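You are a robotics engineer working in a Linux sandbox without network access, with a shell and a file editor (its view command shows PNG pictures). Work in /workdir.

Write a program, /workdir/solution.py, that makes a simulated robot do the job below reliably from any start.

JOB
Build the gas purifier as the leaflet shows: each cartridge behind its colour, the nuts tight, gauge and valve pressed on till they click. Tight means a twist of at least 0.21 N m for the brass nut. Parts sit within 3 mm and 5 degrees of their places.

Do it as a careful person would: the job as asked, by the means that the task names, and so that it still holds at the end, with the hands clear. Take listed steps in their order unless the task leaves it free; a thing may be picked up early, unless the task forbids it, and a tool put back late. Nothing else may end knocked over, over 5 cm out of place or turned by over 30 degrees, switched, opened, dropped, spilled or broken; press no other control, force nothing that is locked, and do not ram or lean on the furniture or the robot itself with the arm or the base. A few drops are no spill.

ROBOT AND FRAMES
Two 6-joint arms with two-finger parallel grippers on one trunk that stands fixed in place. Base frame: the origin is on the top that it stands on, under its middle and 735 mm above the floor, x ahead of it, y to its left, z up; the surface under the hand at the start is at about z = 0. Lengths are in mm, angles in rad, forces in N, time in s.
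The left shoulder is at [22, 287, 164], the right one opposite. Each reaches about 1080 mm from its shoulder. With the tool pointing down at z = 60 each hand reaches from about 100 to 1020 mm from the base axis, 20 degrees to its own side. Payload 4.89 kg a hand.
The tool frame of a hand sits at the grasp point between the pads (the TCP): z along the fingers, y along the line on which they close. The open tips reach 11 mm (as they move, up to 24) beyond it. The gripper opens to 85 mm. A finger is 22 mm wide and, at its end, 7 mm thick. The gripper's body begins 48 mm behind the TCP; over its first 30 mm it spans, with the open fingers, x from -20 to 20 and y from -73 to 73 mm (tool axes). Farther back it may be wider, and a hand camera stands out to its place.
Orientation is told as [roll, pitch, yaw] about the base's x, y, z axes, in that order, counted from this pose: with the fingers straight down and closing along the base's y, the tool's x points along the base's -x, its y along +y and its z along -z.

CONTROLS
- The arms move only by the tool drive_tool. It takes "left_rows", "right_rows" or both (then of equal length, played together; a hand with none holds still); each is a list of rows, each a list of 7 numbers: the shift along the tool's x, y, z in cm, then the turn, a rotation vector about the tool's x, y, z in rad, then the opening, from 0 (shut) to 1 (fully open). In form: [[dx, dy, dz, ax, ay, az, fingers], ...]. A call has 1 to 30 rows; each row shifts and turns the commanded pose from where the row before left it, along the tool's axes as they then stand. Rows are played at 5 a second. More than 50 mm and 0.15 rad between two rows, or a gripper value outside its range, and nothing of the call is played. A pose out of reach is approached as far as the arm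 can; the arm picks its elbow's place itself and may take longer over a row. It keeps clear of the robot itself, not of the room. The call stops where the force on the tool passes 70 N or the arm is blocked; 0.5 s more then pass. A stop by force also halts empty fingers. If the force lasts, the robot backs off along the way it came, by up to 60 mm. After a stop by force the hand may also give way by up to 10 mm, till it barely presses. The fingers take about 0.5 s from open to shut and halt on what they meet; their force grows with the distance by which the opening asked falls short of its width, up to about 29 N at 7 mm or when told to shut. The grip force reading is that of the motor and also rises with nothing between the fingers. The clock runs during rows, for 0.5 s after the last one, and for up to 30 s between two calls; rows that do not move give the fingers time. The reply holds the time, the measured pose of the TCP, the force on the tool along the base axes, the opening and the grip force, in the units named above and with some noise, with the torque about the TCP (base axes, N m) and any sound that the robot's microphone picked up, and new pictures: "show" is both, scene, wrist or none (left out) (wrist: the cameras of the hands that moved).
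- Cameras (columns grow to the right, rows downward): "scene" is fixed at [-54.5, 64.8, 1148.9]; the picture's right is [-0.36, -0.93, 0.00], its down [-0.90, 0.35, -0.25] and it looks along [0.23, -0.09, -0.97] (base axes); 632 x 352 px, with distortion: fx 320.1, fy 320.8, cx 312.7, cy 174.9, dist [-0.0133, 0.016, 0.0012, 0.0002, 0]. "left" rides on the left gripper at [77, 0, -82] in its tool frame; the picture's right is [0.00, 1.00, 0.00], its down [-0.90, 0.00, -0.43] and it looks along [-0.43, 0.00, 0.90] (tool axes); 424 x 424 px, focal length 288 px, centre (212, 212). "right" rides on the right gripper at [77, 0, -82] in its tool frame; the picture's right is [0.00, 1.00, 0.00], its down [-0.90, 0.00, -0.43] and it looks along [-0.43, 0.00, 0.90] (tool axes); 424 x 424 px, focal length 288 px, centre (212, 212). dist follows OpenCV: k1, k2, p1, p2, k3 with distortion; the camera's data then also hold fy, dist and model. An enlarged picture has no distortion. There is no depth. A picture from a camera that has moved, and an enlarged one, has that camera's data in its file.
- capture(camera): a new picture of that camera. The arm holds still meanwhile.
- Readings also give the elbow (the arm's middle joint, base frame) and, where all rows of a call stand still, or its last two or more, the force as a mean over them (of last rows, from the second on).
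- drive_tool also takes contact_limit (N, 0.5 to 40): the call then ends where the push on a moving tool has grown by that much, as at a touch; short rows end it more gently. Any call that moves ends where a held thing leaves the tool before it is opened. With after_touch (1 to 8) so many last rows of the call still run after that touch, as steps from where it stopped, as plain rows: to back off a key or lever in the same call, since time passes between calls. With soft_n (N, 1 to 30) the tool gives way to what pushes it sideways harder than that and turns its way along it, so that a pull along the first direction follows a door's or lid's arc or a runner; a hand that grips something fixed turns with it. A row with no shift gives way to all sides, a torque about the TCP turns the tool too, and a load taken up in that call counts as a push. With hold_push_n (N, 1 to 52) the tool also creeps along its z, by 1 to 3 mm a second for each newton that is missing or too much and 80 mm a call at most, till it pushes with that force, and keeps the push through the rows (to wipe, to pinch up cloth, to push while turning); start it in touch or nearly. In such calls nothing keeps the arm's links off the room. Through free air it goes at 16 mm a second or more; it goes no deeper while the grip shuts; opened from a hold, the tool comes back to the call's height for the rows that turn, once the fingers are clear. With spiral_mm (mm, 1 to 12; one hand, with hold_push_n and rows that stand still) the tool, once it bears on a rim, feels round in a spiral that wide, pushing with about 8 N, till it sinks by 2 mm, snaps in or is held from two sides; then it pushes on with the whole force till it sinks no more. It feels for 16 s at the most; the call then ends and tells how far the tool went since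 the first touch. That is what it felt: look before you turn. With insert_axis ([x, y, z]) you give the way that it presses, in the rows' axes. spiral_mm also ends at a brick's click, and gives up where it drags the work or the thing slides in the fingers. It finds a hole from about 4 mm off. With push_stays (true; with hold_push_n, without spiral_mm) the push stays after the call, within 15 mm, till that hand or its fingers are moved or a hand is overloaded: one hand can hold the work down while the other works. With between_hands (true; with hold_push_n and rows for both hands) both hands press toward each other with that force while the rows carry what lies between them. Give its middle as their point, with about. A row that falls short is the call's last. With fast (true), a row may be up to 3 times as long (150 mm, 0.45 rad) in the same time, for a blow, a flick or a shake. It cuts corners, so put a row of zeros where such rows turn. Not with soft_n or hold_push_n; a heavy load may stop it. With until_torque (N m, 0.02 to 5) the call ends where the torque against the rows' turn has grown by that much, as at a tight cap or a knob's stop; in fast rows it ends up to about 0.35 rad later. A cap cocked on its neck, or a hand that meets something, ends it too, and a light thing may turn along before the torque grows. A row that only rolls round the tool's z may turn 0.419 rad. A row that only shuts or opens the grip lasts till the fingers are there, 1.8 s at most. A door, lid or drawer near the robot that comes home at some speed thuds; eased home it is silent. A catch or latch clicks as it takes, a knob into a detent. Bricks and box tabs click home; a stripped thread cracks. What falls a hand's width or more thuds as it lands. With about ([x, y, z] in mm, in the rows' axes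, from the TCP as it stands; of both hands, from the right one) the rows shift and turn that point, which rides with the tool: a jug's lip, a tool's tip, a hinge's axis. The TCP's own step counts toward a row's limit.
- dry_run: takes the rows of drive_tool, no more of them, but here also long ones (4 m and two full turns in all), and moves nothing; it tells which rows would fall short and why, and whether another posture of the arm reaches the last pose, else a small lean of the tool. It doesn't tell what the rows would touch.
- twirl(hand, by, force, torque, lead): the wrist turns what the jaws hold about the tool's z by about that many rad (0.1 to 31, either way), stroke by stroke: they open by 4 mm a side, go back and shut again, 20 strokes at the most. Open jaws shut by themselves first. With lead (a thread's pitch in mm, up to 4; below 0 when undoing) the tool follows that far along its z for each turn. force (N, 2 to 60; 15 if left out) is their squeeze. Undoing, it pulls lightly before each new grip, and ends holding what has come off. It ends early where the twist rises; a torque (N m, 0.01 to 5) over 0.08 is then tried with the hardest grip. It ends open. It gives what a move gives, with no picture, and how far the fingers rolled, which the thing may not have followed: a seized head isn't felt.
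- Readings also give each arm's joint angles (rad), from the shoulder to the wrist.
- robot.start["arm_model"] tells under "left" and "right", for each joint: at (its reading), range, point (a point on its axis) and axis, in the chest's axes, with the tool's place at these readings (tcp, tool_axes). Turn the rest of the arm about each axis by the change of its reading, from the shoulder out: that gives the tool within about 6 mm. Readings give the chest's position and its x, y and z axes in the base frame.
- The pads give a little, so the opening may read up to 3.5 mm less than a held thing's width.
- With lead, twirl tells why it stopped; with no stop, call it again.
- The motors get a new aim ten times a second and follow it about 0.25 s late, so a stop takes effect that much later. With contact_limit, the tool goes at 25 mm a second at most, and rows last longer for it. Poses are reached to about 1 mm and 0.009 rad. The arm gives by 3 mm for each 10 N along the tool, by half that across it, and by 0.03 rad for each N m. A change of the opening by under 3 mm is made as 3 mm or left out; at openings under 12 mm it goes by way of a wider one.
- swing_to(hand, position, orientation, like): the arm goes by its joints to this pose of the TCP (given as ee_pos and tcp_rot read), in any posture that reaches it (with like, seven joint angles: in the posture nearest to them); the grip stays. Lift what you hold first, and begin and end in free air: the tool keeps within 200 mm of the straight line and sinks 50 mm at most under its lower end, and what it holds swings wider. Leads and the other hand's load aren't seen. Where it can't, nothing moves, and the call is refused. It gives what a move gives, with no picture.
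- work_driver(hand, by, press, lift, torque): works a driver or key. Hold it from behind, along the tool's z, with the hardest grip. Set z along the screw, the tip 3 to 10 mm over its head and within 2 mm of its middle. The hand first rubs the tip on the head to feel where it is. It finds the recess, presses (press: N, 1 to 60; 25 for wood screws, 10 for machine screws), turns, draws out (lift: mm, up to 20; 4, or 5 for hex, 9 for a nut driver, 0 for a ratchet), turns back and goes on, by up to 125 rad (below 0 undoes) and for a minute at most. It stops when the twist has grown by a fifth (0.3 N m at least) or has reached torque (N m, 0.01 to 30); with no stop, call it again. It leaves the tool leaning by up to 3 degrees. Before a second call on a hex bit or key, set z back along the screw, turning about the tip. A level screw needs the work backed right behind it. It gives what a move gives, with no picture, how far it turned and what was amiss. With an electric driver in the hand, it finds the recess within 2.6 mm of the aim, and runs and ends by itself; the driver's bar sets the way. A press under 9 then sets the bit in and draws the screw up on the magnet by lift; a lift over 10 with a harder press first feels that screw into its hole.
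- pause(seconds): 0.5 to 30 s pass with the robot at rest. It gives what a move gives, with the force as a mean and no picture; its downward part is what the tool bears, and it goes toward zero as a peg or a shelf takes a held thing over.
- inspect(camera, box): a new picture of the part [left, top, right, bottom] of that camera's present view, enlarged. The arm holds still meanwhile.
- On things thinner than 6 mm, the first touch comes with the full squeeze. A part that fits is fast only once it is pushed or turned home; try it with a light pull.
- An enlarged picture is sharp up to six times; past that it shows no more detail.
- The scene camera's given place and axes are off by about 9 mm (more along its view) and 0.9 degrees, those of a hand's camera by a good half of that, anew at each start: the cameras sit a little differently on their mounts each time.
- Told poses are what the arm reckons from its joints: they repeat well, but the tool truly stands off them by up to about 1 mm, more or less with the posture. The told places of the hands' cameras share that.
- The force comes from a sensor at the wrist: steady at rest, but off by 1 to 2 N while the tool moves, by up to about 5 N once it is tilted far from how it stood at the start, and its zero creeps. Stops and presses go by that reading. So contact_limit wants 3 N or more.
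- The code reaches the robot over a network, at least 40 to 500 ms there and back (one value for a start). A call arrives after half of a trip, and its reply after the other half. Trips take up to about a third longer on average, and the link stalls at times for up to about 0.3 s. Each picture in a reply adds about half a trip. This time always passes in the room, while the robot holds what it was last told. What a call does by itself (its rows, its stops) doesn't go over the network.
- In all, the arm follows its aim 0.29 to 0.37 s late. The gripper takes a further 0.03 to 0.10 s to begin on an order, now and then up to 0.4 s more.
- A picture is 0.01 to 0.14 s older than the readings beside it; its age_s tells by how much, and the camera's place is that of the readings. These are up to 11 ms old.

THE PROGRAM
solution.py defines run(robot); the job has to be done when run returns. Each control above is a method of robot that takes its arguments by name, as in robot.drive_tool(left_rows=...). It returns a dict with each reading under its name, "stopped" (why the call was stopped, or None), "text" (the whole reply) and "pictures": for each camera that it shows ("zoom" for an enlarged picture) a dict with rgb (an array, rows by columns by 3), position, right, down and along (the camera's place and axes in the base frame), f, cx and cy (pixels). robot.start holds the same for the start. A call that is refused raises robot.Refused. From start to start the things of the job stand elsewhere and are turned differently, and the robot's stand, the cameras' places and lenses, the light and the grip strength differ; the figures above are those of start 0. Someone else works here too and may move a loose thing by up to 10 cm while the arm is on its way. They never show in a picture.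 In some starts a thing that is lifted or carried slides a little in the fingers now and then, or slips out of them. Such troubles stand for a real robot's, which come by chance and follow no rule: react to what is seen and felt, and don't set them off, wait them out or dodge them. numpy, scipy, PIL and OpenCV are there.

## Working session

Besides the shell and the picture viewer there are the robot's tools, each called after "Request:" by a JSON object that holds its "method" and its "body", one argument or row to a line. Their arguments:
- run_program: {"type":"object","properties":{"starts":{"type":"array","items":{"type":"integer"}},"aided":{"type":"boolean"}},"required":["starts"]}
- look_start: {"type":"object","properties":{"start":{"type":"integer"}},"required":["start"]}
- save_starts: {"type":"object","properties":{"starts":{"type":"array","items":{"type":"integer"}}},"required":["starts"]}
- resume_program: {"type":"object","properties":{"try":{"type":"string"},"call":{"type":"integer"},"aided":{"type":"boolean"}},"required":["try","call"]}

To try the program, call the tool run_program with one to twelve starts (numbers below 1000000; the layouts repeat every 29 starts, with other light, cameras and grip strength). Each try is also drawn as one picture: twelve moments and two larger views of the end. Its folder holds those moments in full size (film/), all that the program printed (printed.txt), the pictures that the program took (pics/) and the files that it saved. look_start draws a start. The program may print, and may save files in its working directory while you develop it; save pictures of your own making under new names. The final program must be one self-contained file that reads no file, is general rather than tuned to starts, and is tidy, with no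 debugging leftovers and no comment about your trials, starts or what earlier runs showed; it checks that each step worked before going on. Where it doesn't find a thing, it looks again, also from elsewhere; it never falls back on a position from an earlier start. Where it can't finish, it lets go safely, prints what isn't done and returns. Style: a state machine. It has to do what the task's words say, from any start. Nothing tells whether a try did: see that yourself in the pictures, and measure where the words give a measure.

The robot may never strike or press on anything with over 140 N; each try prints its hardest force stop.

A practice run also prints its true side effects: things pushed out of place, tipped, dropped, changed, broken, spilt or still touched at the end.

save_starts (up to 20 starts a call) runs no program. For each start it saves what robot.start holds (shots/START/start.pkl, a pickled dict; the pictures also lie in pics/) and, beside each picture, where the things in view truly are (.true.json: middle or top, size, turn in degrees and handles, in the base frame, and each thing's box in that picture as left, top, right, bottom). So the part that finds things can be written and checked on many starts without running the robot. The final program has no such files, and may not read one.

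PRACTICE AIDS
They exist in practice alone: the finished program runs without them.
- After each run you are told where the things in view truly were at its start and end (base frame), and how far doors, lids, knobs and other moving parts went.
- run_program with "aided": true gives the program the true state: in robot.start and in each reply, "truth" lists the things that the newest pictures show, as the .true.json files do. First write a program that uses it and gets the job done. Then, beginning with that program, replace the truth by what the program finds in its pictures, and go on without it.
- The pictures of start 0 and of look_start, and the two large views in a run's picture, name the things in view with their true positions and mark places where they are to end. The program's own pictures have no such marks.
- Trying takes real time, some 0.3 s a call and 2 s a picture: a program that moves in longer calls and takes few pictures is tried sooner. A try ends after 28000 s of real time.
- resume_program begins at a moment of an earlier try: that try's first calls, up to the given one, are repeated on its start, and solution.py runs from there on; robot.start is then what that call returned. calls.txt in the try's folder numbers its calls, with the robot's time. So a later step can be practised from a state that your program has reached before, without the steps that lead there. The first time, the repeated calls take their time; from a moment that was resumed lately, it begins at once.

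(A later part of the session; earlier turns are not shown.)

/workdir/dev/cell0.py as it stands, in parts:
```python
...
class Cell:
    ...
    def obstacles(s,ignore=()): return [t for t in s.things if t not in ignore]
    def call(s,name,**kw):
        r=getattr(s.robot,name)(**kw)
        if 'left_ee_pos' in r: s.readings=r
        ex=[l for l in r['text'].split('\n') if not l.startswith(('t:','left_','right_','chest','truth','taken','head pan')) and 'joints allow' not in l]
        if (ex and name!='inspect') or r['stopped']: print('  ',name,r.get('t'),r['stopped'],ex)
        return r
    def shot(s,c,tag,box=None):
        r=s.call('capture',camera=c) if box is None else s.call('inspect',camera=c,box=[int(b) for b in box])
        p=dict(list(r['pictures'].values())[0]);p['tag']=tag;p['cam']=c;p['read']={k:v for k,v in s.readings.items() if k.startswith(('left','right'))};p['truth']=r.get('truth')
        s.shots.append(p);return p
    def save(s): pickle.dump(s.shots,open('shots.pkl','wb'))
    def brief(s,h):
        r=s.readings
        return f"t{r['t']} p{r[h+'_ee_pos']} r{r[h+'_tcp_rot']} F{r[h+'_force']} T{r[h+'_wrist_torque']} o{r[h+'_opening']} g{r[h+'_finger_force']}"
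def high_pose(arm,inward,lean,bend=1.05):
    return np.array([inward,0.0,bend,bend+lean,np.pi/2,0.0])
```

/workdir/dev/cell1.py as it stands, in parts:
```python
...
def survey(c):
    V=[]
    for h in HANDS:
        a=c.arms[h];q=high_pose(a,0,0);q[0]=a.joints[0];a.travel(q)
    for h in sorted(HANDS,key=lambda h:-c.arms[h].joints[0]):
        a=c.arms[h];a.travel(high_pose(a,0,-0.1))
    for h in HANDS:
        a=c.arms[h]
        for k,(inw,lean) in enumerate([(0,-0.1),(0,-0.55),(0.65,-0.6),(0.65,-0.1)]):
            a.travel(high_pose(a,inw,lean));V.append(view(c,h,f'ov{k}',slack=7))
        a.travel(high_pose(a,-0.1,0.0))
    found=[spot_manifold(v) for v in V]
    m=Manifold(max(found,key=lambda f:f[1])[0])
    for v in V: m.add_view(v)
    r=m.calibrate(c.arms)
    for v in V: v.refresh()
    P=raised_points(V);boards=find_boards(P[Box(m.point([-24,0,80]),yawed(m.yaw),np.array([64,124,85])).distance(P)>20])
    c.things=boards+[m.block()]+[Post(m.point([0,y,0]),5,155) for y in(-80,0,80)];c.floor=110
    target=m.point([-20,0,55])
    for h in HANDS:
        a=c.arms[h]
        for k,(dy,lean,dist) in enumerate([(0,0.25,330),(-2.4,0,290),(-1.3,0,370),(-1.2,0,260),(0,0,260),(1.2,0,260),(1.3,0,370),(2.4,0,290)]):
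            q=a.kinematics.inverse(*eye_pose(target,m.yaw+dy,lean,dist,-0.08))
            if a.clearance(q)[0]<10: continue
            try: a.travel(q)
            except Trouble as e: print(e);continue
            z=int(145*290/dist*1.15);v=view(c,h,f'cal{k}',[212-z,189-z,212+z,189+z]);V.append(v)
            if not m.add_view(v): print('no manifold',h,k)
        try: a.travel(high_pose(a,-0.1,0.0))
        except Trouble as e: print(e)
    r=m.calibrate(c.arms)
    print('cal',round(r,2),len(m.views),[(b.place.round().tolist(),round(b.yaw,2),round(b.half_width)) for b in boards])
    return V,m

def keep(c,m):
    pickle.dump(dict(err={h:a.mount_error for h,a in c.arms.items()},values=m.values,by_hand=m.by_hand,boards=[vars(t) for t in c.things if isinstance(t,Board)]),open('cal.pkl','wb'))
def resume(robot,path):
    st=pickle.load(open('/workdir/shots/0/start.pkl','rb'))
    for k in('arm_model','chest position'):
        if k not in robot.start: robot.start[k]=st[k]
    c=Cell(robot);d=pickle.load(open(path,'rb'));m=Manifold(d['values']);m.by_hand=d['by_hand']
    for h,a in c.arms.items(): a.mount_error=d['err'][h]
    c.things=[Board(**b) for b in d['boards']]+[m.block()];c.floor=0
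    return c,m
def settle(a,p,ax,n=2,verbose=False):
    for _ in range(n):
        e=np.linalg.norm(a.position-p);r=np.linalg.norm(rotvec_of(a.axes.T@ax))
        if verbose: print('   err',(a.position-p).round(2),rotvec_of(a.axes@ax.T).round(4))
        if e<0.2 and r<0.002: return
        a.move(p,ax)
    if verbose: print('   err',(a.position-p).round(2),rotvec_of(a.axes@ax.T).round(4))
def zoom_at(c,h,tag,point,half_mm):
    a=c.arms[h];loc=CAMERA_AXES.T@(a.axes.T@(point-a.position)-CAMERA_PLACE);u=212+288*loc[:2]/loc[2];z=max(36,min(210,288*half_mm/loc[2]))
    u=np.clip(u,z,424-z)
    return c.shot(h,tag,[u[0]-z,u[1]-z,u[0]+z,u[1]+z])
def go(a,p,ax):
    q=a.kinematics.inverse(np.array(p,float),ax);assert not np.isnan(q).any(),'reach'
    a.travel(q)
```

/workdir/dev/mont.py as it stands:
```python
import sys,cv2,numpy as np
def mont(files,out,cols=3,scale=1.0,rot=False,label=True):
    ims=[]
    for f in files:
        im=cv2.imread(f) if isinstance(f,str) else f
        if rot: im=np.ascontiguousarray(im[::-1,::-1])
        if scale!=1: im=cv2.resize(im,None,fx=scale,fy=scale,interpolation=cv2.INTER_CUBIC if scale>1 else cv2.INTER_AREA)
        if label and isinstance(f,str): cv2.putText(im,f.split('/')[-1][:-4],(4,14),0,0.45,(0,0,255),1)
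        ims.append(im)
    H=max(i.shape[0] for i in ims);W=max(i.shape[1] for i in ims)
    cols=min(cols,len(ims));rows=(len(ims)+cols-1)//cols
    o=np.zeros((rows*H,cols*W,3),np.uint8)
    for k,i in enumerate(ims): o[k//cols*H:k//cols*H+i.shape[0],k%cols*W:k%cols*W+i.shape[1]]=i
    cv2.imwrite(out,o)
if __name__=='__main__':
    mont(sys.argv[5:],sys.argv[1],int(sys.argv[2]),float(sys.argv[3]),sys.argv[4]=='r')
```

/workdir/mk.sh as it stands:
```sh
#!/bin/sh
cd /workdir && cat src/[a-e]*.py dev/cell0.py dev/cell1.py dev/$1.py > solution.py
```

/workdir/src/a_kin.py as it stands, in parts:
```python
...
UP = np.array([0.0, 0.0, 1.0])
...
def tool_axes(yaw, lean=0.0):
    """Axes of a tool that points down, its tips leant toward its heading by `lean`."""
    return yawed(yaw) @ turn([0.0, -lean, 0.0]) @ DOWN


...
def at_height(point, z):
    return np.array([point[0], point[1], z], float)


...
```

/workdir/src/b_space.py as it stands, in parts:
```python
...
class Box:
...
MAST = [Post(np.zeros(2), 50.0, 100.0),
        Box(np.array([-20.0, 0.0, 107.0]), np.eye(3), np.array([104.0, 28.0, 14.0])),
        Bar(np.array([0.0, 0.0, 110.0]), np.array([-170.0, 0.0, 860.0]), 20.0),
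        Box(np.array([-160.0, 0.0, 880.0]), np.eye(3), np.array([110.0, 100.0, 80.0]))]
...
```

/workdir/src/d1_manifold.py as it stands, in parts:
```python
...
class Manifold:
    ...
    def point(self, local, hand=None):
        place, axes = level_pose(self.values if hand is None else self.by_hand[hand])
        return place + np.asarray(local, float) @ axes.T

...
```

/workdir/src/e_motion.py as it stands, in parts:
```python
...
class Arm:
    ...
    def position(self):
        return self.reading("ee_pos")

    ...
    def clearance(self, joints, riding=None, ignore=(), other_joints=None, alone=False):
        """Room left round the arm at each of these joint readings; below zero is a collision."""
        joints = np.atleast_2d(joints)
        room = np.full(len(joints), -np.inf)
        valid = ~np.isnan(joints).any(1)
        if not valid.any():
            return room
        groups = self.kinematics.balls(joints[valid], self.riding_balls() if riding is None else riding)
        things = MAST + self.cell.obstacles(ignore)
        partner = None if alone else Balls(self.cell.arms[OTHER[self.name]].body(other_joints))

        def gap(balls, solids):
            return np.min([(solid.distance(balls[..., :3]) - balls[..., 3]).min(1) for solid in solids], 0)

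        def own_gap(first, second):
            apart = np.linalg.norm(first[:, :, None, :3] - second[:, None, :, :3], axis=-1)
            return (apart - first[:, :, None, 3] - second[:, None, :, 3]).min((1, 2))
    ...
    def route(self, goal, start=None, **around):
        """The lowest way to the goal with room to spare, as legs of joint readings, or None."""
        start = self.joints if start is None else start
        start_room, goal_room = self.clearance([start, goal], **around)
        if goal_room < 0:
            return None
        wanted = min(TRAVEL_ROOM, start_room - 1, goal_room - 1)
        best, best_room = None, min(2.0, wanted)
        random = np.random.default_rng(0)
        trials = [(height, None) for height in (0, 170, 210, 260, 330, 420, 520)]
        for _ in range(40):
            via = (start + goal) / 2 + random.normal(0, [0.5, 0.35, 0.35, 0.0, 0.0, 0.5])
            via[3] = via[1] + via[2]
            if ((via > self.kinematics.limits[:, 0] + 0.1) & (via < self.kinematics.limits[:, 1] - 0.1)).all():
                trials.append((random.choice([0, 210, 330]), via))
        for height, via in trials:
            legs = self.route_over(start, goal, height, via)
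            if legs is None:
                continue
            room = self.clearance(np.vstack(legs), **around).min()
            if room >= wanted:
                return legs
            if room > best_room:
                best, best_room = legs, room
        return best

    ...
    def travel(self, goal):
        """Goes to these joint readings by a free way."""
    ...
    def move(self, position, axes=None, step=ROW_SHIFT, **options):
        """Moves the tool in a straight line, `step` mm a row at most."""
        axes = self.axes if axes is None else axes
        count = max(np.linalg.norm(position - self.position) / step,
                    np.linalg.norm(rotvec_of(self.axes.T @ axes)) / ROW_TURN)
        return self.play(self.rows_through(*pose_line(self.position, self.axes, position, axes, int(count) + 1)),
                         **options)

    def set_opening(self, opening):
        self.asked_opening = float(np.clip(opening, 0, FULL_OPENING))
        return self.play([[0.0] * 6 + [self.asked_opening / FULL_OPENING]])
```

View /workdir/v/a.png

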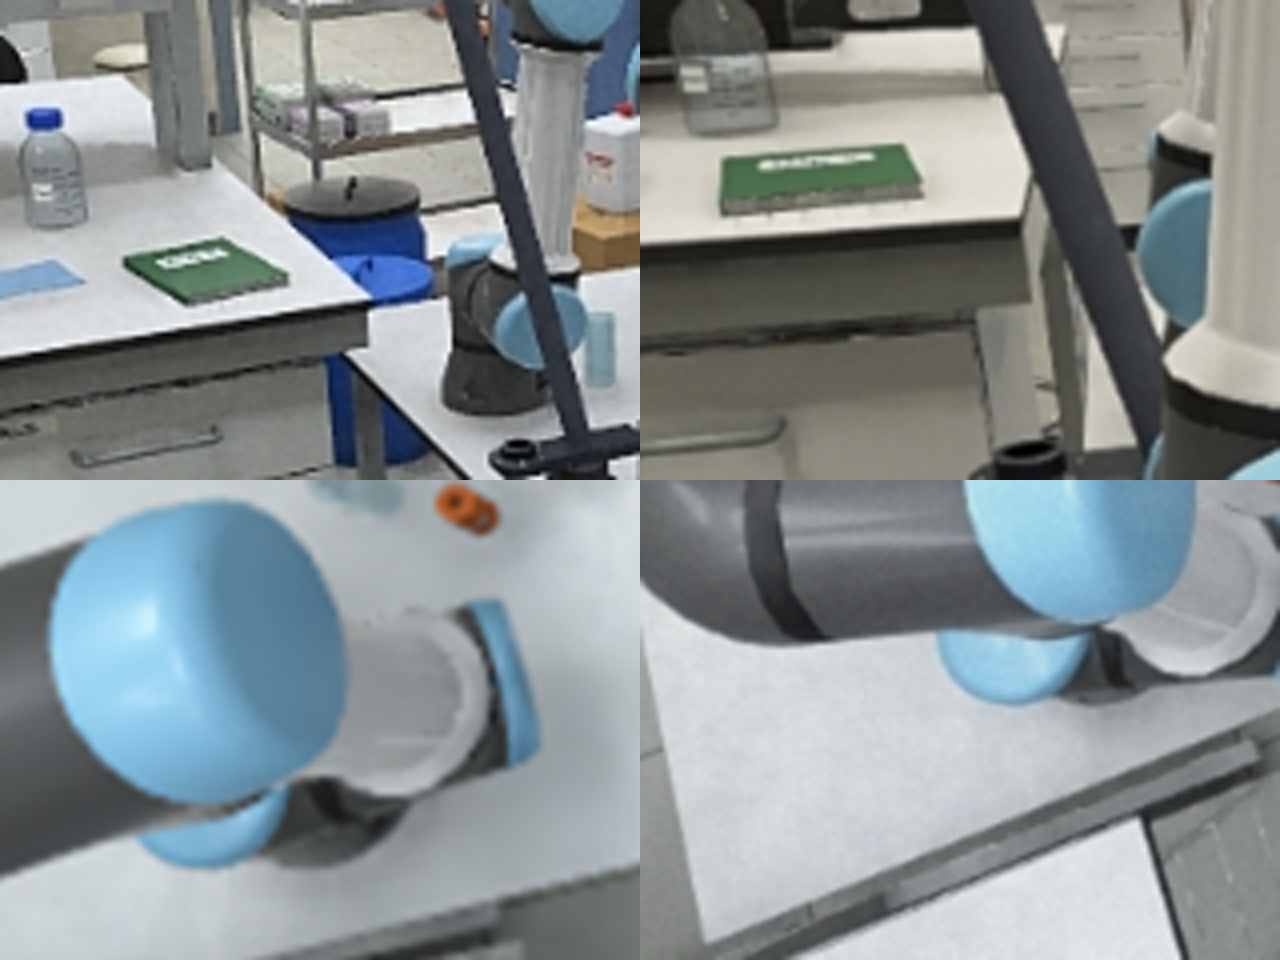

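```bash
cd /workdir && python3 - <<'E'
import cv2,numpy as np,json
def ray(n,u):
    j=json.load(open(f'shots/{n}/pics/000_scene.json'))
    K=np.array([[j['f'],0,j['cx']],[0,j.get('fy',j['f']),j['cy']],[0,0,1]])
    p=cv2.undistortPoints(np.array([[u]],float),K,np.array(j.get('dist',[0]*5),float))[0,0]
    d=np.array(j['right'])*p[0]+np.array(j['down'])*p[1]+np.array(j['along'])
    return np.array(j['position']),d/np.linalg.norm(d)
R=[ray(27,(120+372/4,70+301/4)),ray(7,(60+(1018-640)/4,70+217/4))]
o,d=ray(0,(90+(1143-640)/4,232+(818-480)/4));R.append((o+[0,50,0],d))
A=sum(np.eye(3)-np.outer(d,d) for o,d in R);b=sum((np.eye(3)-np.outer(d,d))@o for o,d in R)
x=np.linalg.solve(A,b);print(x,[np.linalg.norm(np.cross(x-o,d)) for o,d in R])
for o,d in R: print(o+d*(165-o[2])/d[2])
o,d=ray(0,(90+(705-640)/4,232+(945-480)/4));print('table corner',o+d*(0-o[2])/d[2])
E
```

```text
[-98.83692082 427.67632938 187.90512754] [np.float64(27.81796620231473), np.float64(26.576254796206776), np.float64(6.768075686871859)]
[-50.31038862 583.27259708 165.        ]
[-93.70390791 409.00747232 165.        ]
[-105.88242152  431.55779684  165.        ]
table corner [-76.63282356 794.26228369   0.        ]
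```

```bash
cd /workdir && python3 - <<'E'
s=open('src/b_space.py').read()
s+='''
# A taller bench stands behind the table on the left, so nothing swings out over that edge low down.
BENCH = Box(np.array([-585.0, 750.0, 0.0]), np.eye(3), np.array([500.0, 750.0, 200.0]))
'''
open('src/b_space.py','w').write(s)
s=open('src/e_motion.py').read()
s=s.replace("things = MAST + self.cell.obstacles(ignore)","things = MAST + [BENCH] + self.cell.obstacles(ignore)").replace("random.choice([0, 210, 330])","random.choice([330, 420])")
open('src/e_motion.py','w').write(s)
s=open('dev/cell1.py').read()
s=s.replace("(0.65,-0.6),(0.65,-0.1)]","(0.5,-0.6),(0.5,-0.1)]")
s=s.replace("""            try: a.travel(q)
            except Trouble as e: print(e);continue
""","""            a.travel(q)
""")
open('dev/cell1.py','w').write(s)
s=open('dev/cell0.py').read()
s=s.replace("'head pan')","'head pan','hardest','stops so')")
open('dev/cell0.py','w').write(s)
E
python3 -c "
import pickle,numpy as np
s=pickle.load(open('/workdir/shots/0/start.pkl','rb'));print(np.round(s['arm_model']['left']['range'],2).tolist(),np.round(s['arm_model']['right']['range'],2).tolist())"
cat > dev/e5.py <<'E'
def run(robot):
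    c=Cell(robot)
    try:
        V,m=survey(c);keep(c,m);print(m.by_hand)
        c.arms['left'].travel(high_pose(None,-0.9,0))
        a=c.arms['right'];c.floor=0;p=np.array([268.,171,0]);ax=tool_axes(0.6)
        go(a,p+170*UP,ax);c.shot('right','hover');zoom_at(c,'right','hoverz',p+42*UP,60)
        a.set_opening(55)
        a.move(p+72*UP,ax);settle(a,p+72*UP,ax,3,True);c.shot('right','down');print(c.brief('right'))
        a.set_opening(0);print(c.brief('right'));c.shot('right','grip')
        a.move(p+250*UP,ax);print(c.brief('right'));c.shot('right','lift')
        t=m.point([0,80,155+72+8],'right');ax=tool_axes(0)
        a.move(at_height(t,250),ax);a.move(t,ax);settle(a,t,ax,3,True);c.shot('right','over');zoom_at(c,'right','overz',t-72*UP,30)
    finally: c.save()
E
./mk.sh e5
```

```text
[[-2.97, 2.97], [-1.66, 1.95], [0.0, 0.0], [0.03, 2.86], [-1.15, 4.76], [-2.97, 2.97], [-3.05, 3.05]] [[-2.97, 2.97], [-1.66, 1.95], [0.0, 0.0], [0.03, 2.86], [-1.15, 4.76], [-2.97, 2.97], [-3.05, 3.05]]
```

Request:
{"method": "run_program", "body": {
  "starts": [8],
  "aided": true
}}

```text
start 8: the program ran to its end; ended at 97 s after 61 calls; force stops 0; side effects: gp drying is still touched; picture: runs/010_start8/film.png
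truly, at the start (base frame, mm): drying cartridge middle [268.0, 171.0, 42.0], turned 11.0 degrees; column sleeve middle [343.0, 70.0, 50.0], turned 79.0 degrees; column lid middle [525.0, -289.0, 11.0], turned -87.0 degrees; oxygen cartridge middle [228.0, 268.0, 42.0], turned -104.0 degrees; column sleeve middle [113.0, 93.0, 50.0], turned 37.0 degrees; column lid middle [135.0, -72.0, 11.0], turned -47.0 degrees; carbon cartridge middle [172.0, 4.0, 42.0], turned 89.0 degrees; column sleeve middle [269.0, 350.0, 50.0], turned -52.0 degrees; brass nut middle [252.0, -345.0, 9.0], turned -54.0 degrees; brass nut middle [380.0, -327.0, 9.0], turned 76.0 degrees; pressure gauge middle [420.0, -267.0, 18.0], turned 48.0 degrees; relief valve middle [373.0, -429.0, 20.0], turned -100.0 degrees; purifier leaflet middle [573.0, 10.0, 133.0], turned -86.0 degrees; pellet case middle [620.0, -520.0, 9.0], turned -8.0 degrees; brown sample box lid flap middle [704.0, -570.0, 2.0], turned to 0.0 degrees (shut 90.0, open 0.0); brown sample box right lid wing middle [792.0, -475.0, 2.0], turned to 0.0 degrees (shut 90.0, open 0.0)
truly, at the end (base frame, mm): drying cartridge middle [304.0, -40.0, 204.0], turned -24.0 degrees; column sleeve middle [343.0, 70.0, 50.0], turned 79.0 degrees; column lid middle [525.0, -289.0, 11.0], turned -87.0 degrees; oxygen cartridge middle [228.0, 268.0, 42.0], turned -104.0 degrees; column sleeve middle [113.0, 93.0, 50.0], turned 37.0 degrees; column lid middle [135.0, -72.0, 11.0], turned -47.0 degrees; carbon cartridge middle [172.0, 4.0, 42.0], turned 89.0 degrees; column sleeve middle [269.0, 350.0, 50.0], turned -52.0 degrees; column lid middle [169.0, -552.0, 11.0], turned -139.0 degrees; brass nut middle [122.0, -290.0, 9.0],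 turned -99.0 degrees; brass nut middle [252.0, -345.0, 9.0], turned -54.0 degrees; brass nut middle [380.0, -327.0, 9.0], turned 76.0 degrees; pressure gauge middle [420.0, -267.0, 18.0], turned 48.0 degrees; relief valve middle [373.0, -429.0, 20.0], turned -100.0 degrees; purifier leaflet middle [573.0, 10.0, 133.0], turned -86.0 degrees
truly, parts that move: brown sample box lid flap turns from 90 (shut) to 0 (open) degrees: 0 at the start, 0 to 0 on the way, 0 at the end; brown sample box right lid wing turns from 90 (shut) to 0 (open) degrees: 0 at the start, 0 to 0 on the way, 0 at the end
cal 0.36 16 [([481.0, 6.0, 0.0], np.float64(0.08), 214)]
{'left': array([ 3.04265293e+02, -1.19440483e+02, -1.14169858e-03, -2.66977170e-01]), 'right': array([ 3.04324669e+02, -1.20162047e+02,  1.29929143e-04, -3.94521746e-01])}
   err [0.1 0.4 0.5] [0.0025 0.0017 0.006 ]
   err [ 0.   0.1 -0.4] [ 0.0025  0.0017 -0.003 ]
   err [ 0.   0.1 -0.2] [ 0.0006 -0.008  -0.004 ]
   err [-0.2 -0.2  0.5] [-0.0045  0.003   0.004 ]
t85.2 p[267.8, 170.8, 72.5] r[-0.002, 0.005, 0.604] F[0.2, 0.1, 0.0] T[-0.03, 0.01, -0.01] o55.3 g0.1
t86.9 p[267.8, 170.8, 72.7] r[-0.002, 0.005, 0.604] F[-0.2, -0.2, 1.2] T[0.01, -0.01, -0.01] o30.0 g30.6
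t89.1 p[267.6, 170.0, 249.2] r[0.002, -0.002, 0.597] F[-0.5, 0.5, -1.4] T[-0.11, -0.06, -0.02] o30.0 g31.4
   err [ 0.09 -0.04  0.09] [-0.    -0.002 -0.002]
   err [ 0.39  0.06 -0.11] [ 0.     0.    -0.005]
   err [ 0.09 -0.04  0.49] [0.    0.    0.004]
   err [-0.61 -0.04 -0.41] [0.    0.    0.004]
```

```bash
cd /workdir && cat > dev/sh.py <<'E'
import pickle,sys
sys.path.insert(0,'dev')
from mont import mont
import cv2
S=pickle.load(open(sys.argv[1]+'/shots.pkl','rb'));cols=int(sys.argv[2]);tags=sys.argv[3:]
ims=[]
for p in S:
    if not tags or any(p['tag'].startswith(t) for t in tags):
        im=p['rgb'][:,:,::-1].copy();cv2.putText(im,p['cam'][0]+' '+p['tag'],(4,14),0,.5,(0,0,255),1);ims.append(im)
mont(ims,'v/a.png',cols,1.0 if cols<=3 else 3/cols)
E
python3 dev/sh.py runs/010_start8 3 hover down grip over
```

```text
(no output)
```

View /workdir/v/a.png

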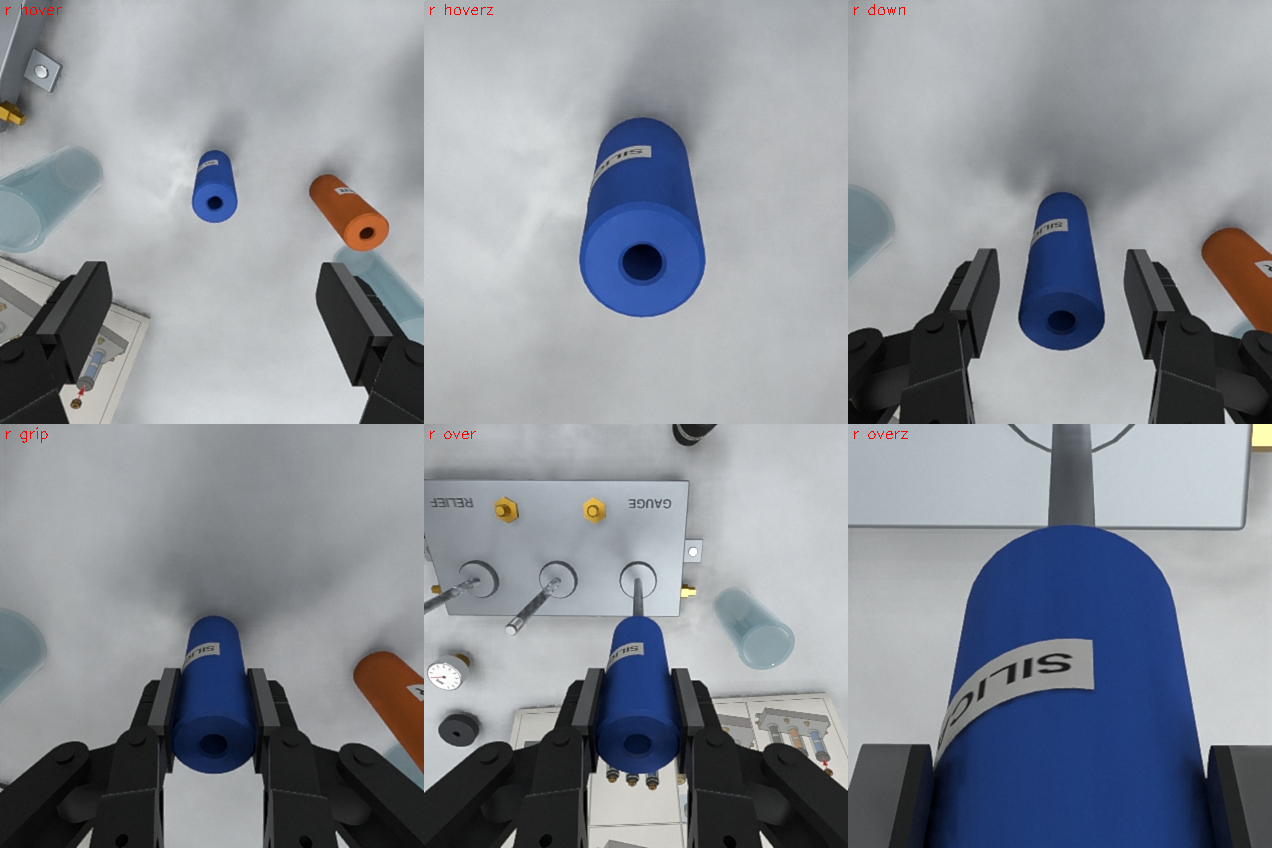

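```bash
cd /workdir && cat >> dev/cell1.py <<'E'
def pick(c,h,p,z,yaw,op,tag,lean=0):
    a=c.arms[h];p=np.array([*p,0.]);ax=tool_axes(yaw,lean)
    go(a,p+(z+100)*UP,ax);c.shot(h,tag+'hover');zoom_at(c,h,tag+'hoverz',p+z*.6*UP,60)
    a.set_opening(op);a.move(p+z*UP,ax);settle(a,p+z*UP,ax,1)
    a.set_opening(0);print(tag,'grip',c.brief(h));c.shot(h,tag+'grip')
    a.move(p+max(z+185,250)*UP,ax);c.shot(h,tag+'lift')
def put(c,h,t,yaw,tag,above,limit=6,lean=0,extra=4):
    a=c.arms[h];ax=tool_axes(yaw,lean)
    a.move(at_height(t,a.position[2]),ax);a.move(t+above*UP,ax);settle(a,t+above*UP,ax,1);print(tag,'over',(a.position-t).round(1),c.brief(h));c.shot(h,tag+'over')
    a.move(t-extra*UP,ax,step=8,contact_limit=limit);print(tag,'down',(a.position-t).round(1),c.brief(h));c.shot(h,tag+'down')
E
cat > dev/e6.py <<'E'
def run(robot):
    c,m=resume(robot,'/workdir/runs/010_start8/cal.pkl');h='right';a=c.arms[h];a.asked_opening=0
    try:
        P=lambda x,y,z:m.point([x,y,z],h)
        put(c,h,P(0,80,42+72),0,'cart',121)
        a.set_opening(55);a.move(P(0,80,250));c.shot(h,'cartdone')
        pick(c,h,(343,70),88,0.3,70,'slv')
        put(c,h,P(0,80,30+88),0,'slv',133)
        a.set_opening(70);a.move(P(0,80,250));c.shot(h,'slvdone')
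        pick(c,h,(525,-289),25,1.2,75,'lid')
        put(c,h,P(0,80,123+25),0,'lid',40)
        a.set_opening(70);a.move(P(0,80,250));c.shot(h,'liddone')
        pick(c,h,(380,-327),27,0.0,50,'nut')
        t=P(0,80,155+27+8);ax=tool_axes(0)
        a.move(at_height(t,250),ax);a.move(t,ax);settle(a,t,ax,1);print(c.brief(h));c.shot(h,'nutover')
    finally: c.save()
E
./mk.sh e6
```

```text
(no output)
```

Request:
{"method": "resume_program", "body": {
  "try": "010_start8",
  "call": 61,
  "aided": true
}}

```text
start 8: the program ran to its end; ended at 179 s after 61 calls; force stops 0; side effects: gp nut2 is still touched; picture: runs/011_start8/film.png
truly, at the start (base frame, mm): drying cartridge middle [268.0, 171.0, 42.0], turned 11.0 degrees; column sleeve middle [343.0, 70.0, 50.0], turned 79.0 degrees; column lid middle [525.0, -289.0, 11.0], turned -87.0 degrees; oxygen cartridge middle [228.0, 268.0, 42.0], turned -104.0 degrees; column sleeve middle [113.0, 93.0, 50.0], turned 37.0 degrees; column lid middle [135.0, -72.0, 11.0], turned -47.0 degrees; carbon cartridge middle [172.0, 4.0, 42.0], turned 89.0 degrees; column sleeve middle [269.0, 350.0, 50.0], turned -52.0 degrees; brass nut middle [252.0, -345.0, 9.0], turned -54.0 degrees; brass nut middle [380.0, -327.0, 9.0], turned 76.0 degrees; pressure gauge middle [420.0, -267.0, 18.0], turned 48.0 degrees; relief valve middle [373.0, -429.0, 20.0], turned -100.0 degrees; purifier leaflet middle [573.0, 10.0, 133.0], turned -86.0 degrees; pellet case middle [620.0, -520.0, 9.0], turned -8.0 degrees; brown sample box lid flap middle [704.0, -570.0, 2.0], turned to 0.0 degrees (shut 90.0, open 0.0); brown sample box right lid wing middle [792.0, -475.0, 2.0], turned to 0.0 degrees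 (shut 90.0, open 0.0)
truly, at the end (base frame, mm): drying cartridge middle [304.0, -40.0, 80.0], turned -24.0 degrees; column sleeve middle [304.0, -40.0, 80.0], turned 62.0 degrees; oxygen cartridge middle [228.0, 268.0, 42.0], turned -104.0 degrees; column sleeve middle [113.0, 93.0, 50.0], turned 37.0 degrees; column lid middle [135.0, -72.0, 11.0], turned -47.0 degrees; carbon cartridge middle [172.0, 4.0, 42.0], turned 89.0 degrees; column sleeve middle [269.0, 350.0, 50.0], turned -52.0 degrees; column lid middle [169.0, -552.0, 11.0], turned -139.0 degrees; brass nut middle [122.0, -290.0, 9.0], turned -99.0 degrees; brass nut middle [252.0, -345.0, 9.0], turned -54.0 degrees; brass nut middle [305.0, -40.0, 171.0], turned 76.0 degrees; pressure gauge middle [420.0, -267.0, 18.0], turned 48.0 degrees; purifier leaflet middle [573.0, 10.0, 133.0], turned -86.0 degrees
truly, parts that move: brown sample box lid flap turns from 90 (shut) to 0 (open) degrees: 0 at the start, 0 to 0 on the way, 0 at the end; brown sample box right lid wing turns from 90 (shut) to 0 (open) degrees: 0 at the start, 0 to 0 on the way, 0 at the end
cart over [ -0.5  -0.3 120.5] t100.6 p[303.8, -40.5, 234.1] r[0.0, 0.0, -0.005] F[0.6, -0.7, -0.9] T[0.08, 0.1, -0.01] o30.0 g31.0
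cart down [-0.4 -0.2 -3.1] t107.0 p[303.9, -40.4, 110.5] r[-0.002, 0.0, 0.003] F[0.5, -0.4, 2.0] T[0.0, 0.1, 0.02] o30.0 g30.9
slv grip t120.0 p[343.4, 69.8, 88.3] r[0.0, 0.0, 0.302] F[-0.6, -0.4, 2.6] T[-0.04, -0.01, 0.01] o46.7 g30.4
slv over [-0.000e+00  1.000e-01  1.333e+02] t126.8 p[304.3, -40.1, 250.9] r[-0.005, 0.002, 0.0] F[-0.1, 0.3, -0.2] T[-0.06, -0.01, -0.02] o46.7 g30.4
   drive_tool 133.8 stopped in row 18 (right hand): the force on the tool changed by as much as was asked; the commanded pose now lies on the row's line, as far along as the tool got ["stopped in row 18 (right hand): the force on the tool changed by as much as was asked; the commanded pose now lies on the row's line, as far along as the tool got"]
slv down [ 0.3 -0.3  0.7] t133.8 p[304.6, -40.5, 118.3] r[0.002, 0.0, 0.0] F[0.2, 0.0, 1.1] T[-0.01, -0.01, 0.02] o46.7 g30.7
lid grip t146.8 p[525.7, -289.0, 25.3] r[-0.004, 0.0, 1.201] F[0.1, 0.1, 0.2] T[-0.02, 0.01, -0.01] o0.0 g24.6
lid over [-0.3 -0.  39.3] t155.0 p[304.0, -40.2, 186.9] r[0.003, -0.005, 0.005] F[0.0, -0.1, -0.1] T[-0.01, 0.0, 0.02] o0.0 g25.3
   drive_tool 157.1 stopped in row 3 (right hand): the force on the tool changed by as much as was asked; the commanded pose now lies on the row's line, as far along as the tool got ["stopped in row 3 (right hand): the force on the tool changed by as much as was asked; the commanded pose now lies on the row's line, as far along as the tool got"]
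lid down [-0.3  0.4 30.2] t157.1 p[304.0, -39.8, 177.8] r[0.003, -0.005, 0.005] F[-0.3, -0.5, 0.9] T[-0.01, -0.01, 0.0] o0.0 g25.0
nut grip t170.5 p[380.1, -327.3, 27.1] r[0.003, -0.003, -0.005] F[0.1, 0.1, -0.7] T[-0.01, 0.02, -0.01] o27.6 g31.2
t178.2 p[304.4, -40.1, 189.5] r[0.002, 0.0, -0.007] F[0.1, 0.2, -0.1] T[-0.04, 0.0, 0.03] o27.6 g30.9
```

```bash
cd /workdir && python3 dev/sh.py runs/011_start8 4 cartdone slvhoverz slvgrip slvdown slvdone lidhover lidgrip nuthoverz nutgrip nutover lidlift
```

```text
(no output)
```

View /workdir/v/a.png

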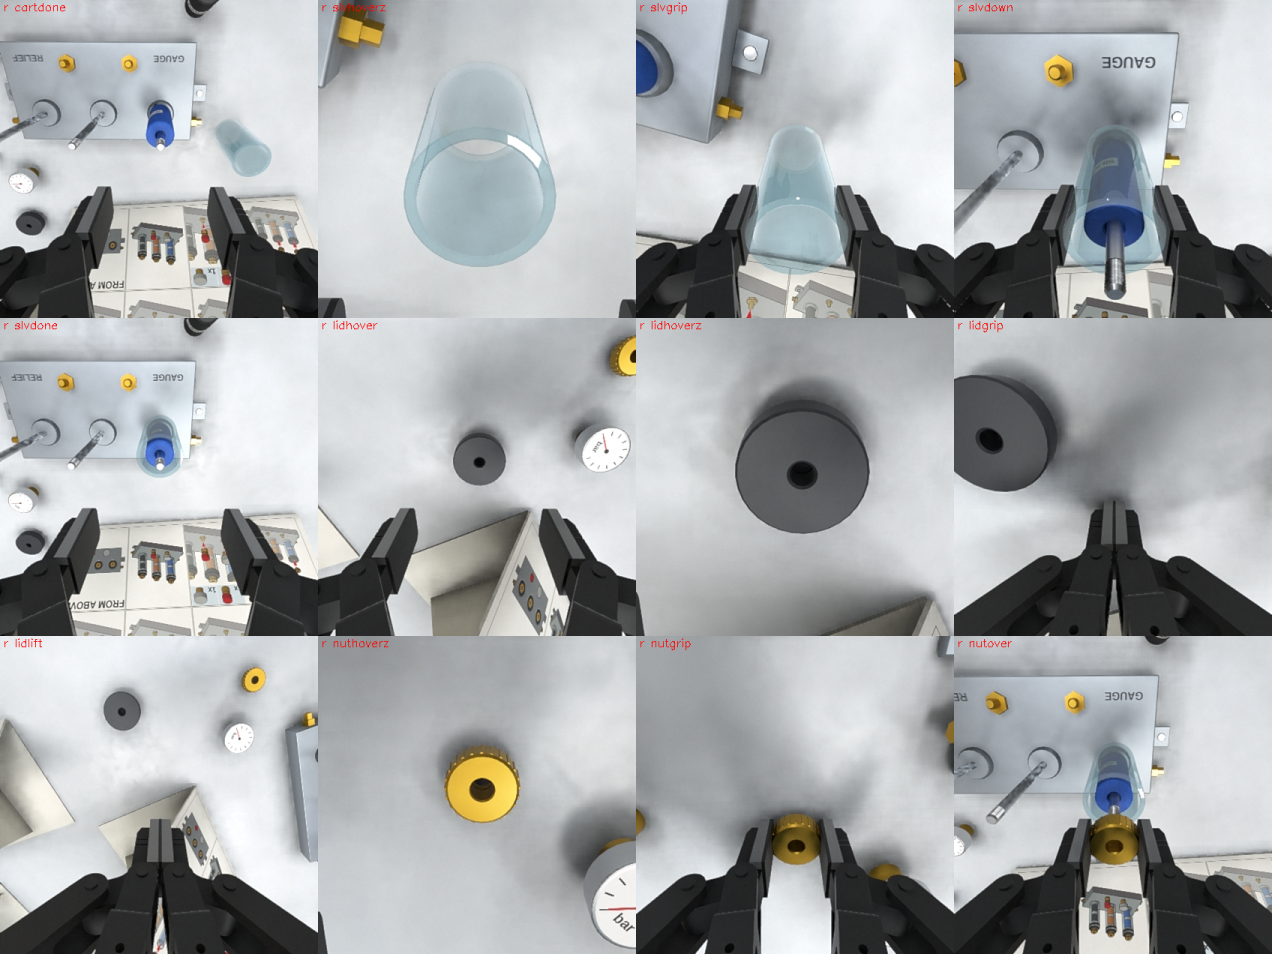

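```bash
cd /workdir && python3 - <<'E'
s=open('dev/cell0.py').read()
s=s.replace("'hardest','stops so')","'hardest','stops so','stopped in')").replace("r.get('t'),r['stopped'],ex)","r.get('t'),(r['stopped'] or '')[:90],ex)")
open('dev/cell0.py','w').write(s)
E
tail -2 runs/011_start8/calls.txt; cat > dev/e7.py <<'E'
def run(robot):
    c,m=resume(robot,'/workdir/runs/010_start8/cal.pkl');h='right';a=c.arms[h];a.asked_opening=0
    try:
        P=lambda x,y,z:m.point([x,y,z],h)
        a.move(at_height(a.position,250));a.move(np.array([380,-327,250.]));a.move(np.array([380,-327,28.]));a.set_opening(50);a.move(np.array([380,-327,250.]));a.set_opening(85)
        pick(c,h,(135,-72),25,1.57+0.8,75,'lid')
        put(c,h,P(0,80,123+25),0,'lid',40,extra=8)
        r=c.call('drive_tool',right_rows=[[0]*7]*4,hold_push_n=8);print('push',c.brief(h))
        a.set_opening(70);a.move(P(0,80,250));c.shot(h,'liddone');zoom_at(c,h,'liddonez',P(0,80,140),40)
        pick(c,h,(380,-327),27,0.0,50,'nut')
        t=P(0,80,155+27+8);ax=tool_axes(0)
        a.move(at_height(t,250),ax);a.move(t,ax);settle(a,t,ax,1);print(c.brief(h));c.shot(h,'nutover')
        a.move(t-25*UP,ax,step=5,contact_limit=4);print('nutdown',c.brief(h));zoom_at(c,h,'nutdownz',P(0,80,155),30)
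    finally: c.save()
E
./mk.sh e7
```

```text
121 178.2 s drive_tool
122 178.5 s capture
```

Request:
{"method": "resume_program", "body": {
  "try": "011_start8",
  "call": 121
}}

```text
start 8: the program ran to its end; ended at 240 s after 43 calls; force stops 0; side effects: gp nut2 is still touched; picture: runs/012_start8/film.png
truly, at the start (base frame, mm): drying cartridge middle [268.0, 171.0, 42.0], turned 11.0 degrees; column sleeve middle [343.0, 70.0, 50.0], turned 79.0 degrees; column lid middle [525.0, -289.0, 11.0], turned -87.0 degrees; oxygen cartridge middle [228.0, 268.0, 42.0], turned -104.0 degrees; column sleeve middle [113.0, 93.0, 50.0], turned 37.0 degrees; column lid middle [135.0, -72.0, 11.0], turned -47.0 degrees; carbon cartridge middle [172.0, 4.0, 42.0], turned 89.0 degrees; column sleeve middle [269.0, 350.0, 50.0], turned -52.0 degrees; brass nut middle [252.0, -345.0, 9.0], turned -54.0 degrees; brass nut middle [380.0, -327.0, 9.0], turned 76.0 degrees; pressure gauge middle [420.0, -267.0, 18.0], turned 48.0 degrees; relief valve middle [373.0, -429.0, 20.0], turned -100.0 degrees; purifier leaflet middle [573.0, 10.0, 133.0], turned -86.0 degrees; pellet case middle [620.0, -520.0, 9.0], turned -8.0 degrees; brown sample box lid flap middle [704.0, -570.0, 2.0], turned to 0.0 degrees (shut 90.0, open 0.0); brown sample box right lid wing middle [792.0, -475.0, 2.0], turned to 0.0 degrees (shut 90.0, open 0.0)
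truly, at the end (base frame, mm): drying cartridge middle [304.0, -40.0, 80.0], turned -24.0 degrees; column sleeve middle [304.0, -40.0, 80.0], turned 62.0 degrees; oxygen cartridge middle [228.0, 268.0, 42.0], turned -104.0 degrees; column sleeve middle [113.0, 93.0, 50.0], turned 37.0 degrees; column lid middle [304.0, -40.0, 134.0], turned 173.0 degrees; carbon cartridge middle [172.0, 4.0, 42.0], turned 89.0 degrees; column sleeve middle [269.0, 350.0, 50.0], turned -52.0 degrees; column lid middle [169.0, -552.0, 11.0], turned -139.0 degrees; brass nut middle [122.0, -290.0, 9.0], turned -99.0 degrees; brass nut middle [252.0, -345.0, 9.0], turned -54.0 degrees; brass nut middle [304.0, -40.0, 160.0], turned 77.0 degrees; pressure gauge middle [420.0, -267.0, 18.0], turned 48.0 degrees; purifier leaflet middle [573.0, 10.0, 133.0], turned -86.0 degrees
truly, parts that move: brown sample box lid flap turns from 90 (shut) to 0 (open) degrees: 0 at the start, 0 to 0 on the way, 0 at the end; brown sample box right lid wing turns from 90 (shut) to 0 (open) degrees: 0 at the start, 0 to 0 on the way, 0 at the end
lid grip t200.6 p[135.4, -72.3, 25.1] r[-0.003, -0.002, 2.372] F[-0.2, 0.1, 0.2] T[-0.04, -0.04, -0.01] o49.6 g31.0
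lid over [ 0.1 -0.1 39.9] t210.5 p[304.4, -40.3, 187.5] r[0.002, 0.004, 0.0] F[-0.6, 0.1, -0.4] T[-0.05, -0.11, 0.0] o49.6 g31.0
   drive_tool 213.7 stopped in row 6 (right hand): the force on the tool changed by as much as was asked; the  []
lid down [0.5 0.1 0.2] t213.7 p[304.8, -40.1, 147.8] r[-0.002, -0.005, 0.0] F[0.3, 0.5, 0.9] T[-0.1, 0.02, 0.03] o49.6 g30.0
push t215.9 p[305.0, -40.0, 147.8] r[-0.002, -0.004, 0.0] F[-1.4, -1.1, 8.0] T[-0.13, 0.07, 0.02] o49.6 g29.7
nut grip t229.2 p[379.9, -327.0, 26.2] r[-0.003, 0.0, 0.002] F[0.5, 0.2, -0.1] T[-0.03, 0.08, -0.01] o27.6 g30.6
t237.0 p[303.6, -40.5, 189.4] r[0.003, 0.004, 0.002] F[-0.1, 0.2, -0.5] T[-0.03, -0.01, 0.01] o27.6 g30.3
   drive_tool 239.2 stopped in row 5 (right hand): the force on the tool changed by as much as was asked; the  []
nutdown t239.2 p[304.2, -40.1, 177.7] r[0.0, 0.002, 0.002] F[0.0, -0.6, 0.0] T[0.05, -0.05, 0.02] o27.6 g30.6
```

```bash
cd /workdir && tail -2 runs/012_start8/calls.txt; cat > dev/e8.py <<'E'
def run(robot):
    c,m=resume(robot,'/workdir/runs/010_start8/cal.pkl');h='right';a=c.arms[h];a.asked_opening=0
    try:
        P=lambda x,y,z:m.point([x,y,z],h)
        for k in range(6):
            r=c.call('twirl',hand=h,by=6.28,lead=1.25,torque=0.3);print(c.brief(h));zoom_at(c,h,f'tw{k}',P(0,80,155),30)
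            if k==0: print([k for k in r if not k.startswith(('left','right'))])
            if r['stopped']: break
        a.asked_opening=50
        a.move(P(0,80,220));zoom_at(c,h,f'done',P(0,80,155),30)
    finally: c.save()
E
./mk.sh e8
```

```text
163 239.2 s drive_tool
164 239.5 s inspect
```

Request:
{"method": "resume_program", "body": {
  "try": "012_start8",
  "call": 163
}}

```text
start 8: the program ran to its end; ended at 424 s after 14 calls; force stops 0; side effects: none; picture: runs/013_start8/film.png
truly, at the start (base frame, mm): drying cartridge middle [268.0, 171.0, 42.0], turned 11.0 degrees; column sleeve middle [343.0, 70.0, 50.0], turned 79.0 degrees; column lid middle [525.0, -289.0, 11.0], turned -87.0 degrees; oxygen cartridge middle [228.0, 268.0, 42.0], turned -104.0 degrees; column sleeve middle [113.0, 93.0, 50.0], turned 37.0 degrees; column lid middle [135.0, -72.0, 11.0], turned -47.0 degrees; carbon cartridge middle [172.0, 4.0, 42.0], turned 89.0 degrees; column sleeve middle [269.0, 350.0, 50.0], turned -52.0 degrees; brass nut middle [252.0, -345.0, 9.0], turned -54.0 degrees; brass nut middle [380.0, -327.0, 9.0], turned 76.0 degrees; pressure gauge middle [420.0, -267.0, 18.0], turned 48.0 degrees; relief valve middle [373.0, -429.0, 20.0], turned -100.0 degrees; purifier leaflet middle [573.0, 10.0, 133.0], turned -86.0 degrees; pellet case middle [620.0, -520.0, 9.0], turned -8.0 degrees; brown sample box lid flap middle [704.0, -570.0, 2.0], turned to 0.0 degrees (shut 90.0, open 0.0); brown sample box right lid wing middle [792.0, -475.0, 2.0], turned to 0.0 degrees (shut 90.0, open 0.0)
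truly, at the end (base frame, mm): drying cartridge middle [304.0, -40.0, 80.0], turned -24.0 degrees; column sleeve middle [304.0, -40.0, 80.0], turned 62.0 degrees; column lid middle [556.0, -355.0, 11.0], turned -87.0 degrees; oxygen cartridge middle [228.0, 268.0, 42.0], turned -104.0 degrees; column sleeve middle [113.0, 93.0, 50.0], turned 37.0 degrees; column lid middle [304.0, -40.0, 133.0], turned 177.0 degrees; carbon cartridge middle [172.0, 4.0, 42.0], turned 89.0 degrees; column sleeve middle [269.0, 350.0, 50.0], turned -52.0 degrees; column lid middle [169.0, -552.0, 11.0], turned -139.0 degrees; brass nut middle [122.0, -290.0, 9.0], turned -99.0 degrees; brass nut middle [252.0, -345.0, 9.0], turned -54.0 degrees; brass nut middle [304.0, -40.0, 152.0], turned 79.0 degrees; pressure gauge middle [420.0, -267.0, 18.0], turned 48.0 degrees; purifier leaflet middle [573.0, 10.0, 133.0], turned -86.0 degrees
truly, parts that move: brown sample box lid flap turns from 90 (shut) to 0 (open) degrees: 0 at the start, 0 to 0 on the way, 0 at the end; brown sample box right lid wing turns from 90 (shut) to 0 (open) degrees: 0 at the start, 0 to 0 on the way, 0 at the end
   twirl 268.8  ['fingers rolled: 6.283', 'strokes: 4']
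t268.8 p[303.6, -40.2, 176.2] r[-0.009, 0.0, 0.007] F[-0.2, -0.2, -0.9] T[0.01, -0.01, -0.01] o41.2 g0.1
['stopped', 'text', 't', 'chest position', 'chest axes', 'fingers rolled', 'strokes', 'pictures']
   twirl 299.2  ['fingers rolled: 6.283', 'strokes: 4']
t299.2 p[303.9, -39.8, 175.3] r[-0.019, -0.007, 0.016] F[0.4, -0.6, 0.2] T[0.04, 0.05, -0.01] o41.6 g0.0
   twirl 329.6  ['fingers rolled: 6.283', 'strokes: 4']
t329.6 p[303.9, -39.8, 173.7] r[-0.028, -0.005, 0.023] F[0.1, -0.9, -0.2] T[0.12, 0.04, 0.03] o41.6 g0.0
   twirl 360.5  ['fingers rolled: 6.283', 'strokes: 4']
t360.5 p[303.8, -39.4, 171.9] r[-0.044, -0.003, 0.028] F[0.1, 0.1, -0.3] T[-0.06, 0.0, 0.0] o41.2 g0.1
   twirl 390.9  ['fingers rolled: 6.283', 'strokes: 4']
t390.9 p[304.0, -39.2, 170.9] r[-0.056, -0.004, 0.033] F[-0.2, -0.6, 0.3] T[0.06, -0.03, -0.01] o41.6 g0.1
   twirl 421.1  ['fingers rolled: 6.283', 'strokes: 4']
t421.1 p[304.0, -39.1, 169.8] r[-0.072, -0.001, 0.044] F[0.6, -0.4, 0.2] T[0.04, 0.07, -0.01] o41.6 g0.1
```

```bash
cd /workdir; cat runs/013_start8/calls.txt | tail -15 | tr '\n' ';'; cat > dev/e8.py <<'E'
def run(robot):
    c,m=resume(robot,'/workdir/runs/010_start8/cal.pkl');h='right';a=c.arms[h];a.asked_opening=41
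    try:
        P=lambda x,y,z:m.point([x,y,z],h)
        settle(a,P(0,80,170),tool_axes(0),2,True)
        for k in range(2):
            r=c.call('twirl',hand=h,by=9,lead=1.25,torque=0.3);print(c.brief(h),{k:r[k] for k in r if not k.startswith(('left','right','text','chest','pict'))});zoom_at(c,h,f'tw{k}',P(0,80,155),30)
        settle(a,P(0,80,170),tool_axes(0),2,True)
        a.set_opening(0);print(c.brief(h))
        r=c.call('drive_tool',right_rows=[[0,0,0,0,0,0.03,0]]*25,until_torque=0.3);print(c.brief(h))
        r=c.call('pause',seconds=1);print(c.brief(h))
        a.set_opening(45)
        a.move(P(0,80,220));zoom_at(c,h,f'done',P(0,80,155),30)
    finally: c.save()
E
./mk.sh e8
```

```text
163 239.6 s drive_tool;164 268.8 s twirl;165 269.1 s inspect;166 299.2 s twirl;167 299.5 s inspect;168 329.6 s twirl;169 329.9 s inspect;170 360.5 s twirl;171 360.8 s inspect;172 390.9 s twirl;173 391.2 s inspect;174 421.1 s twirl;175 421.5 s inspect;176 423.0 s drive_tool;177 423.3 s inspect;
```

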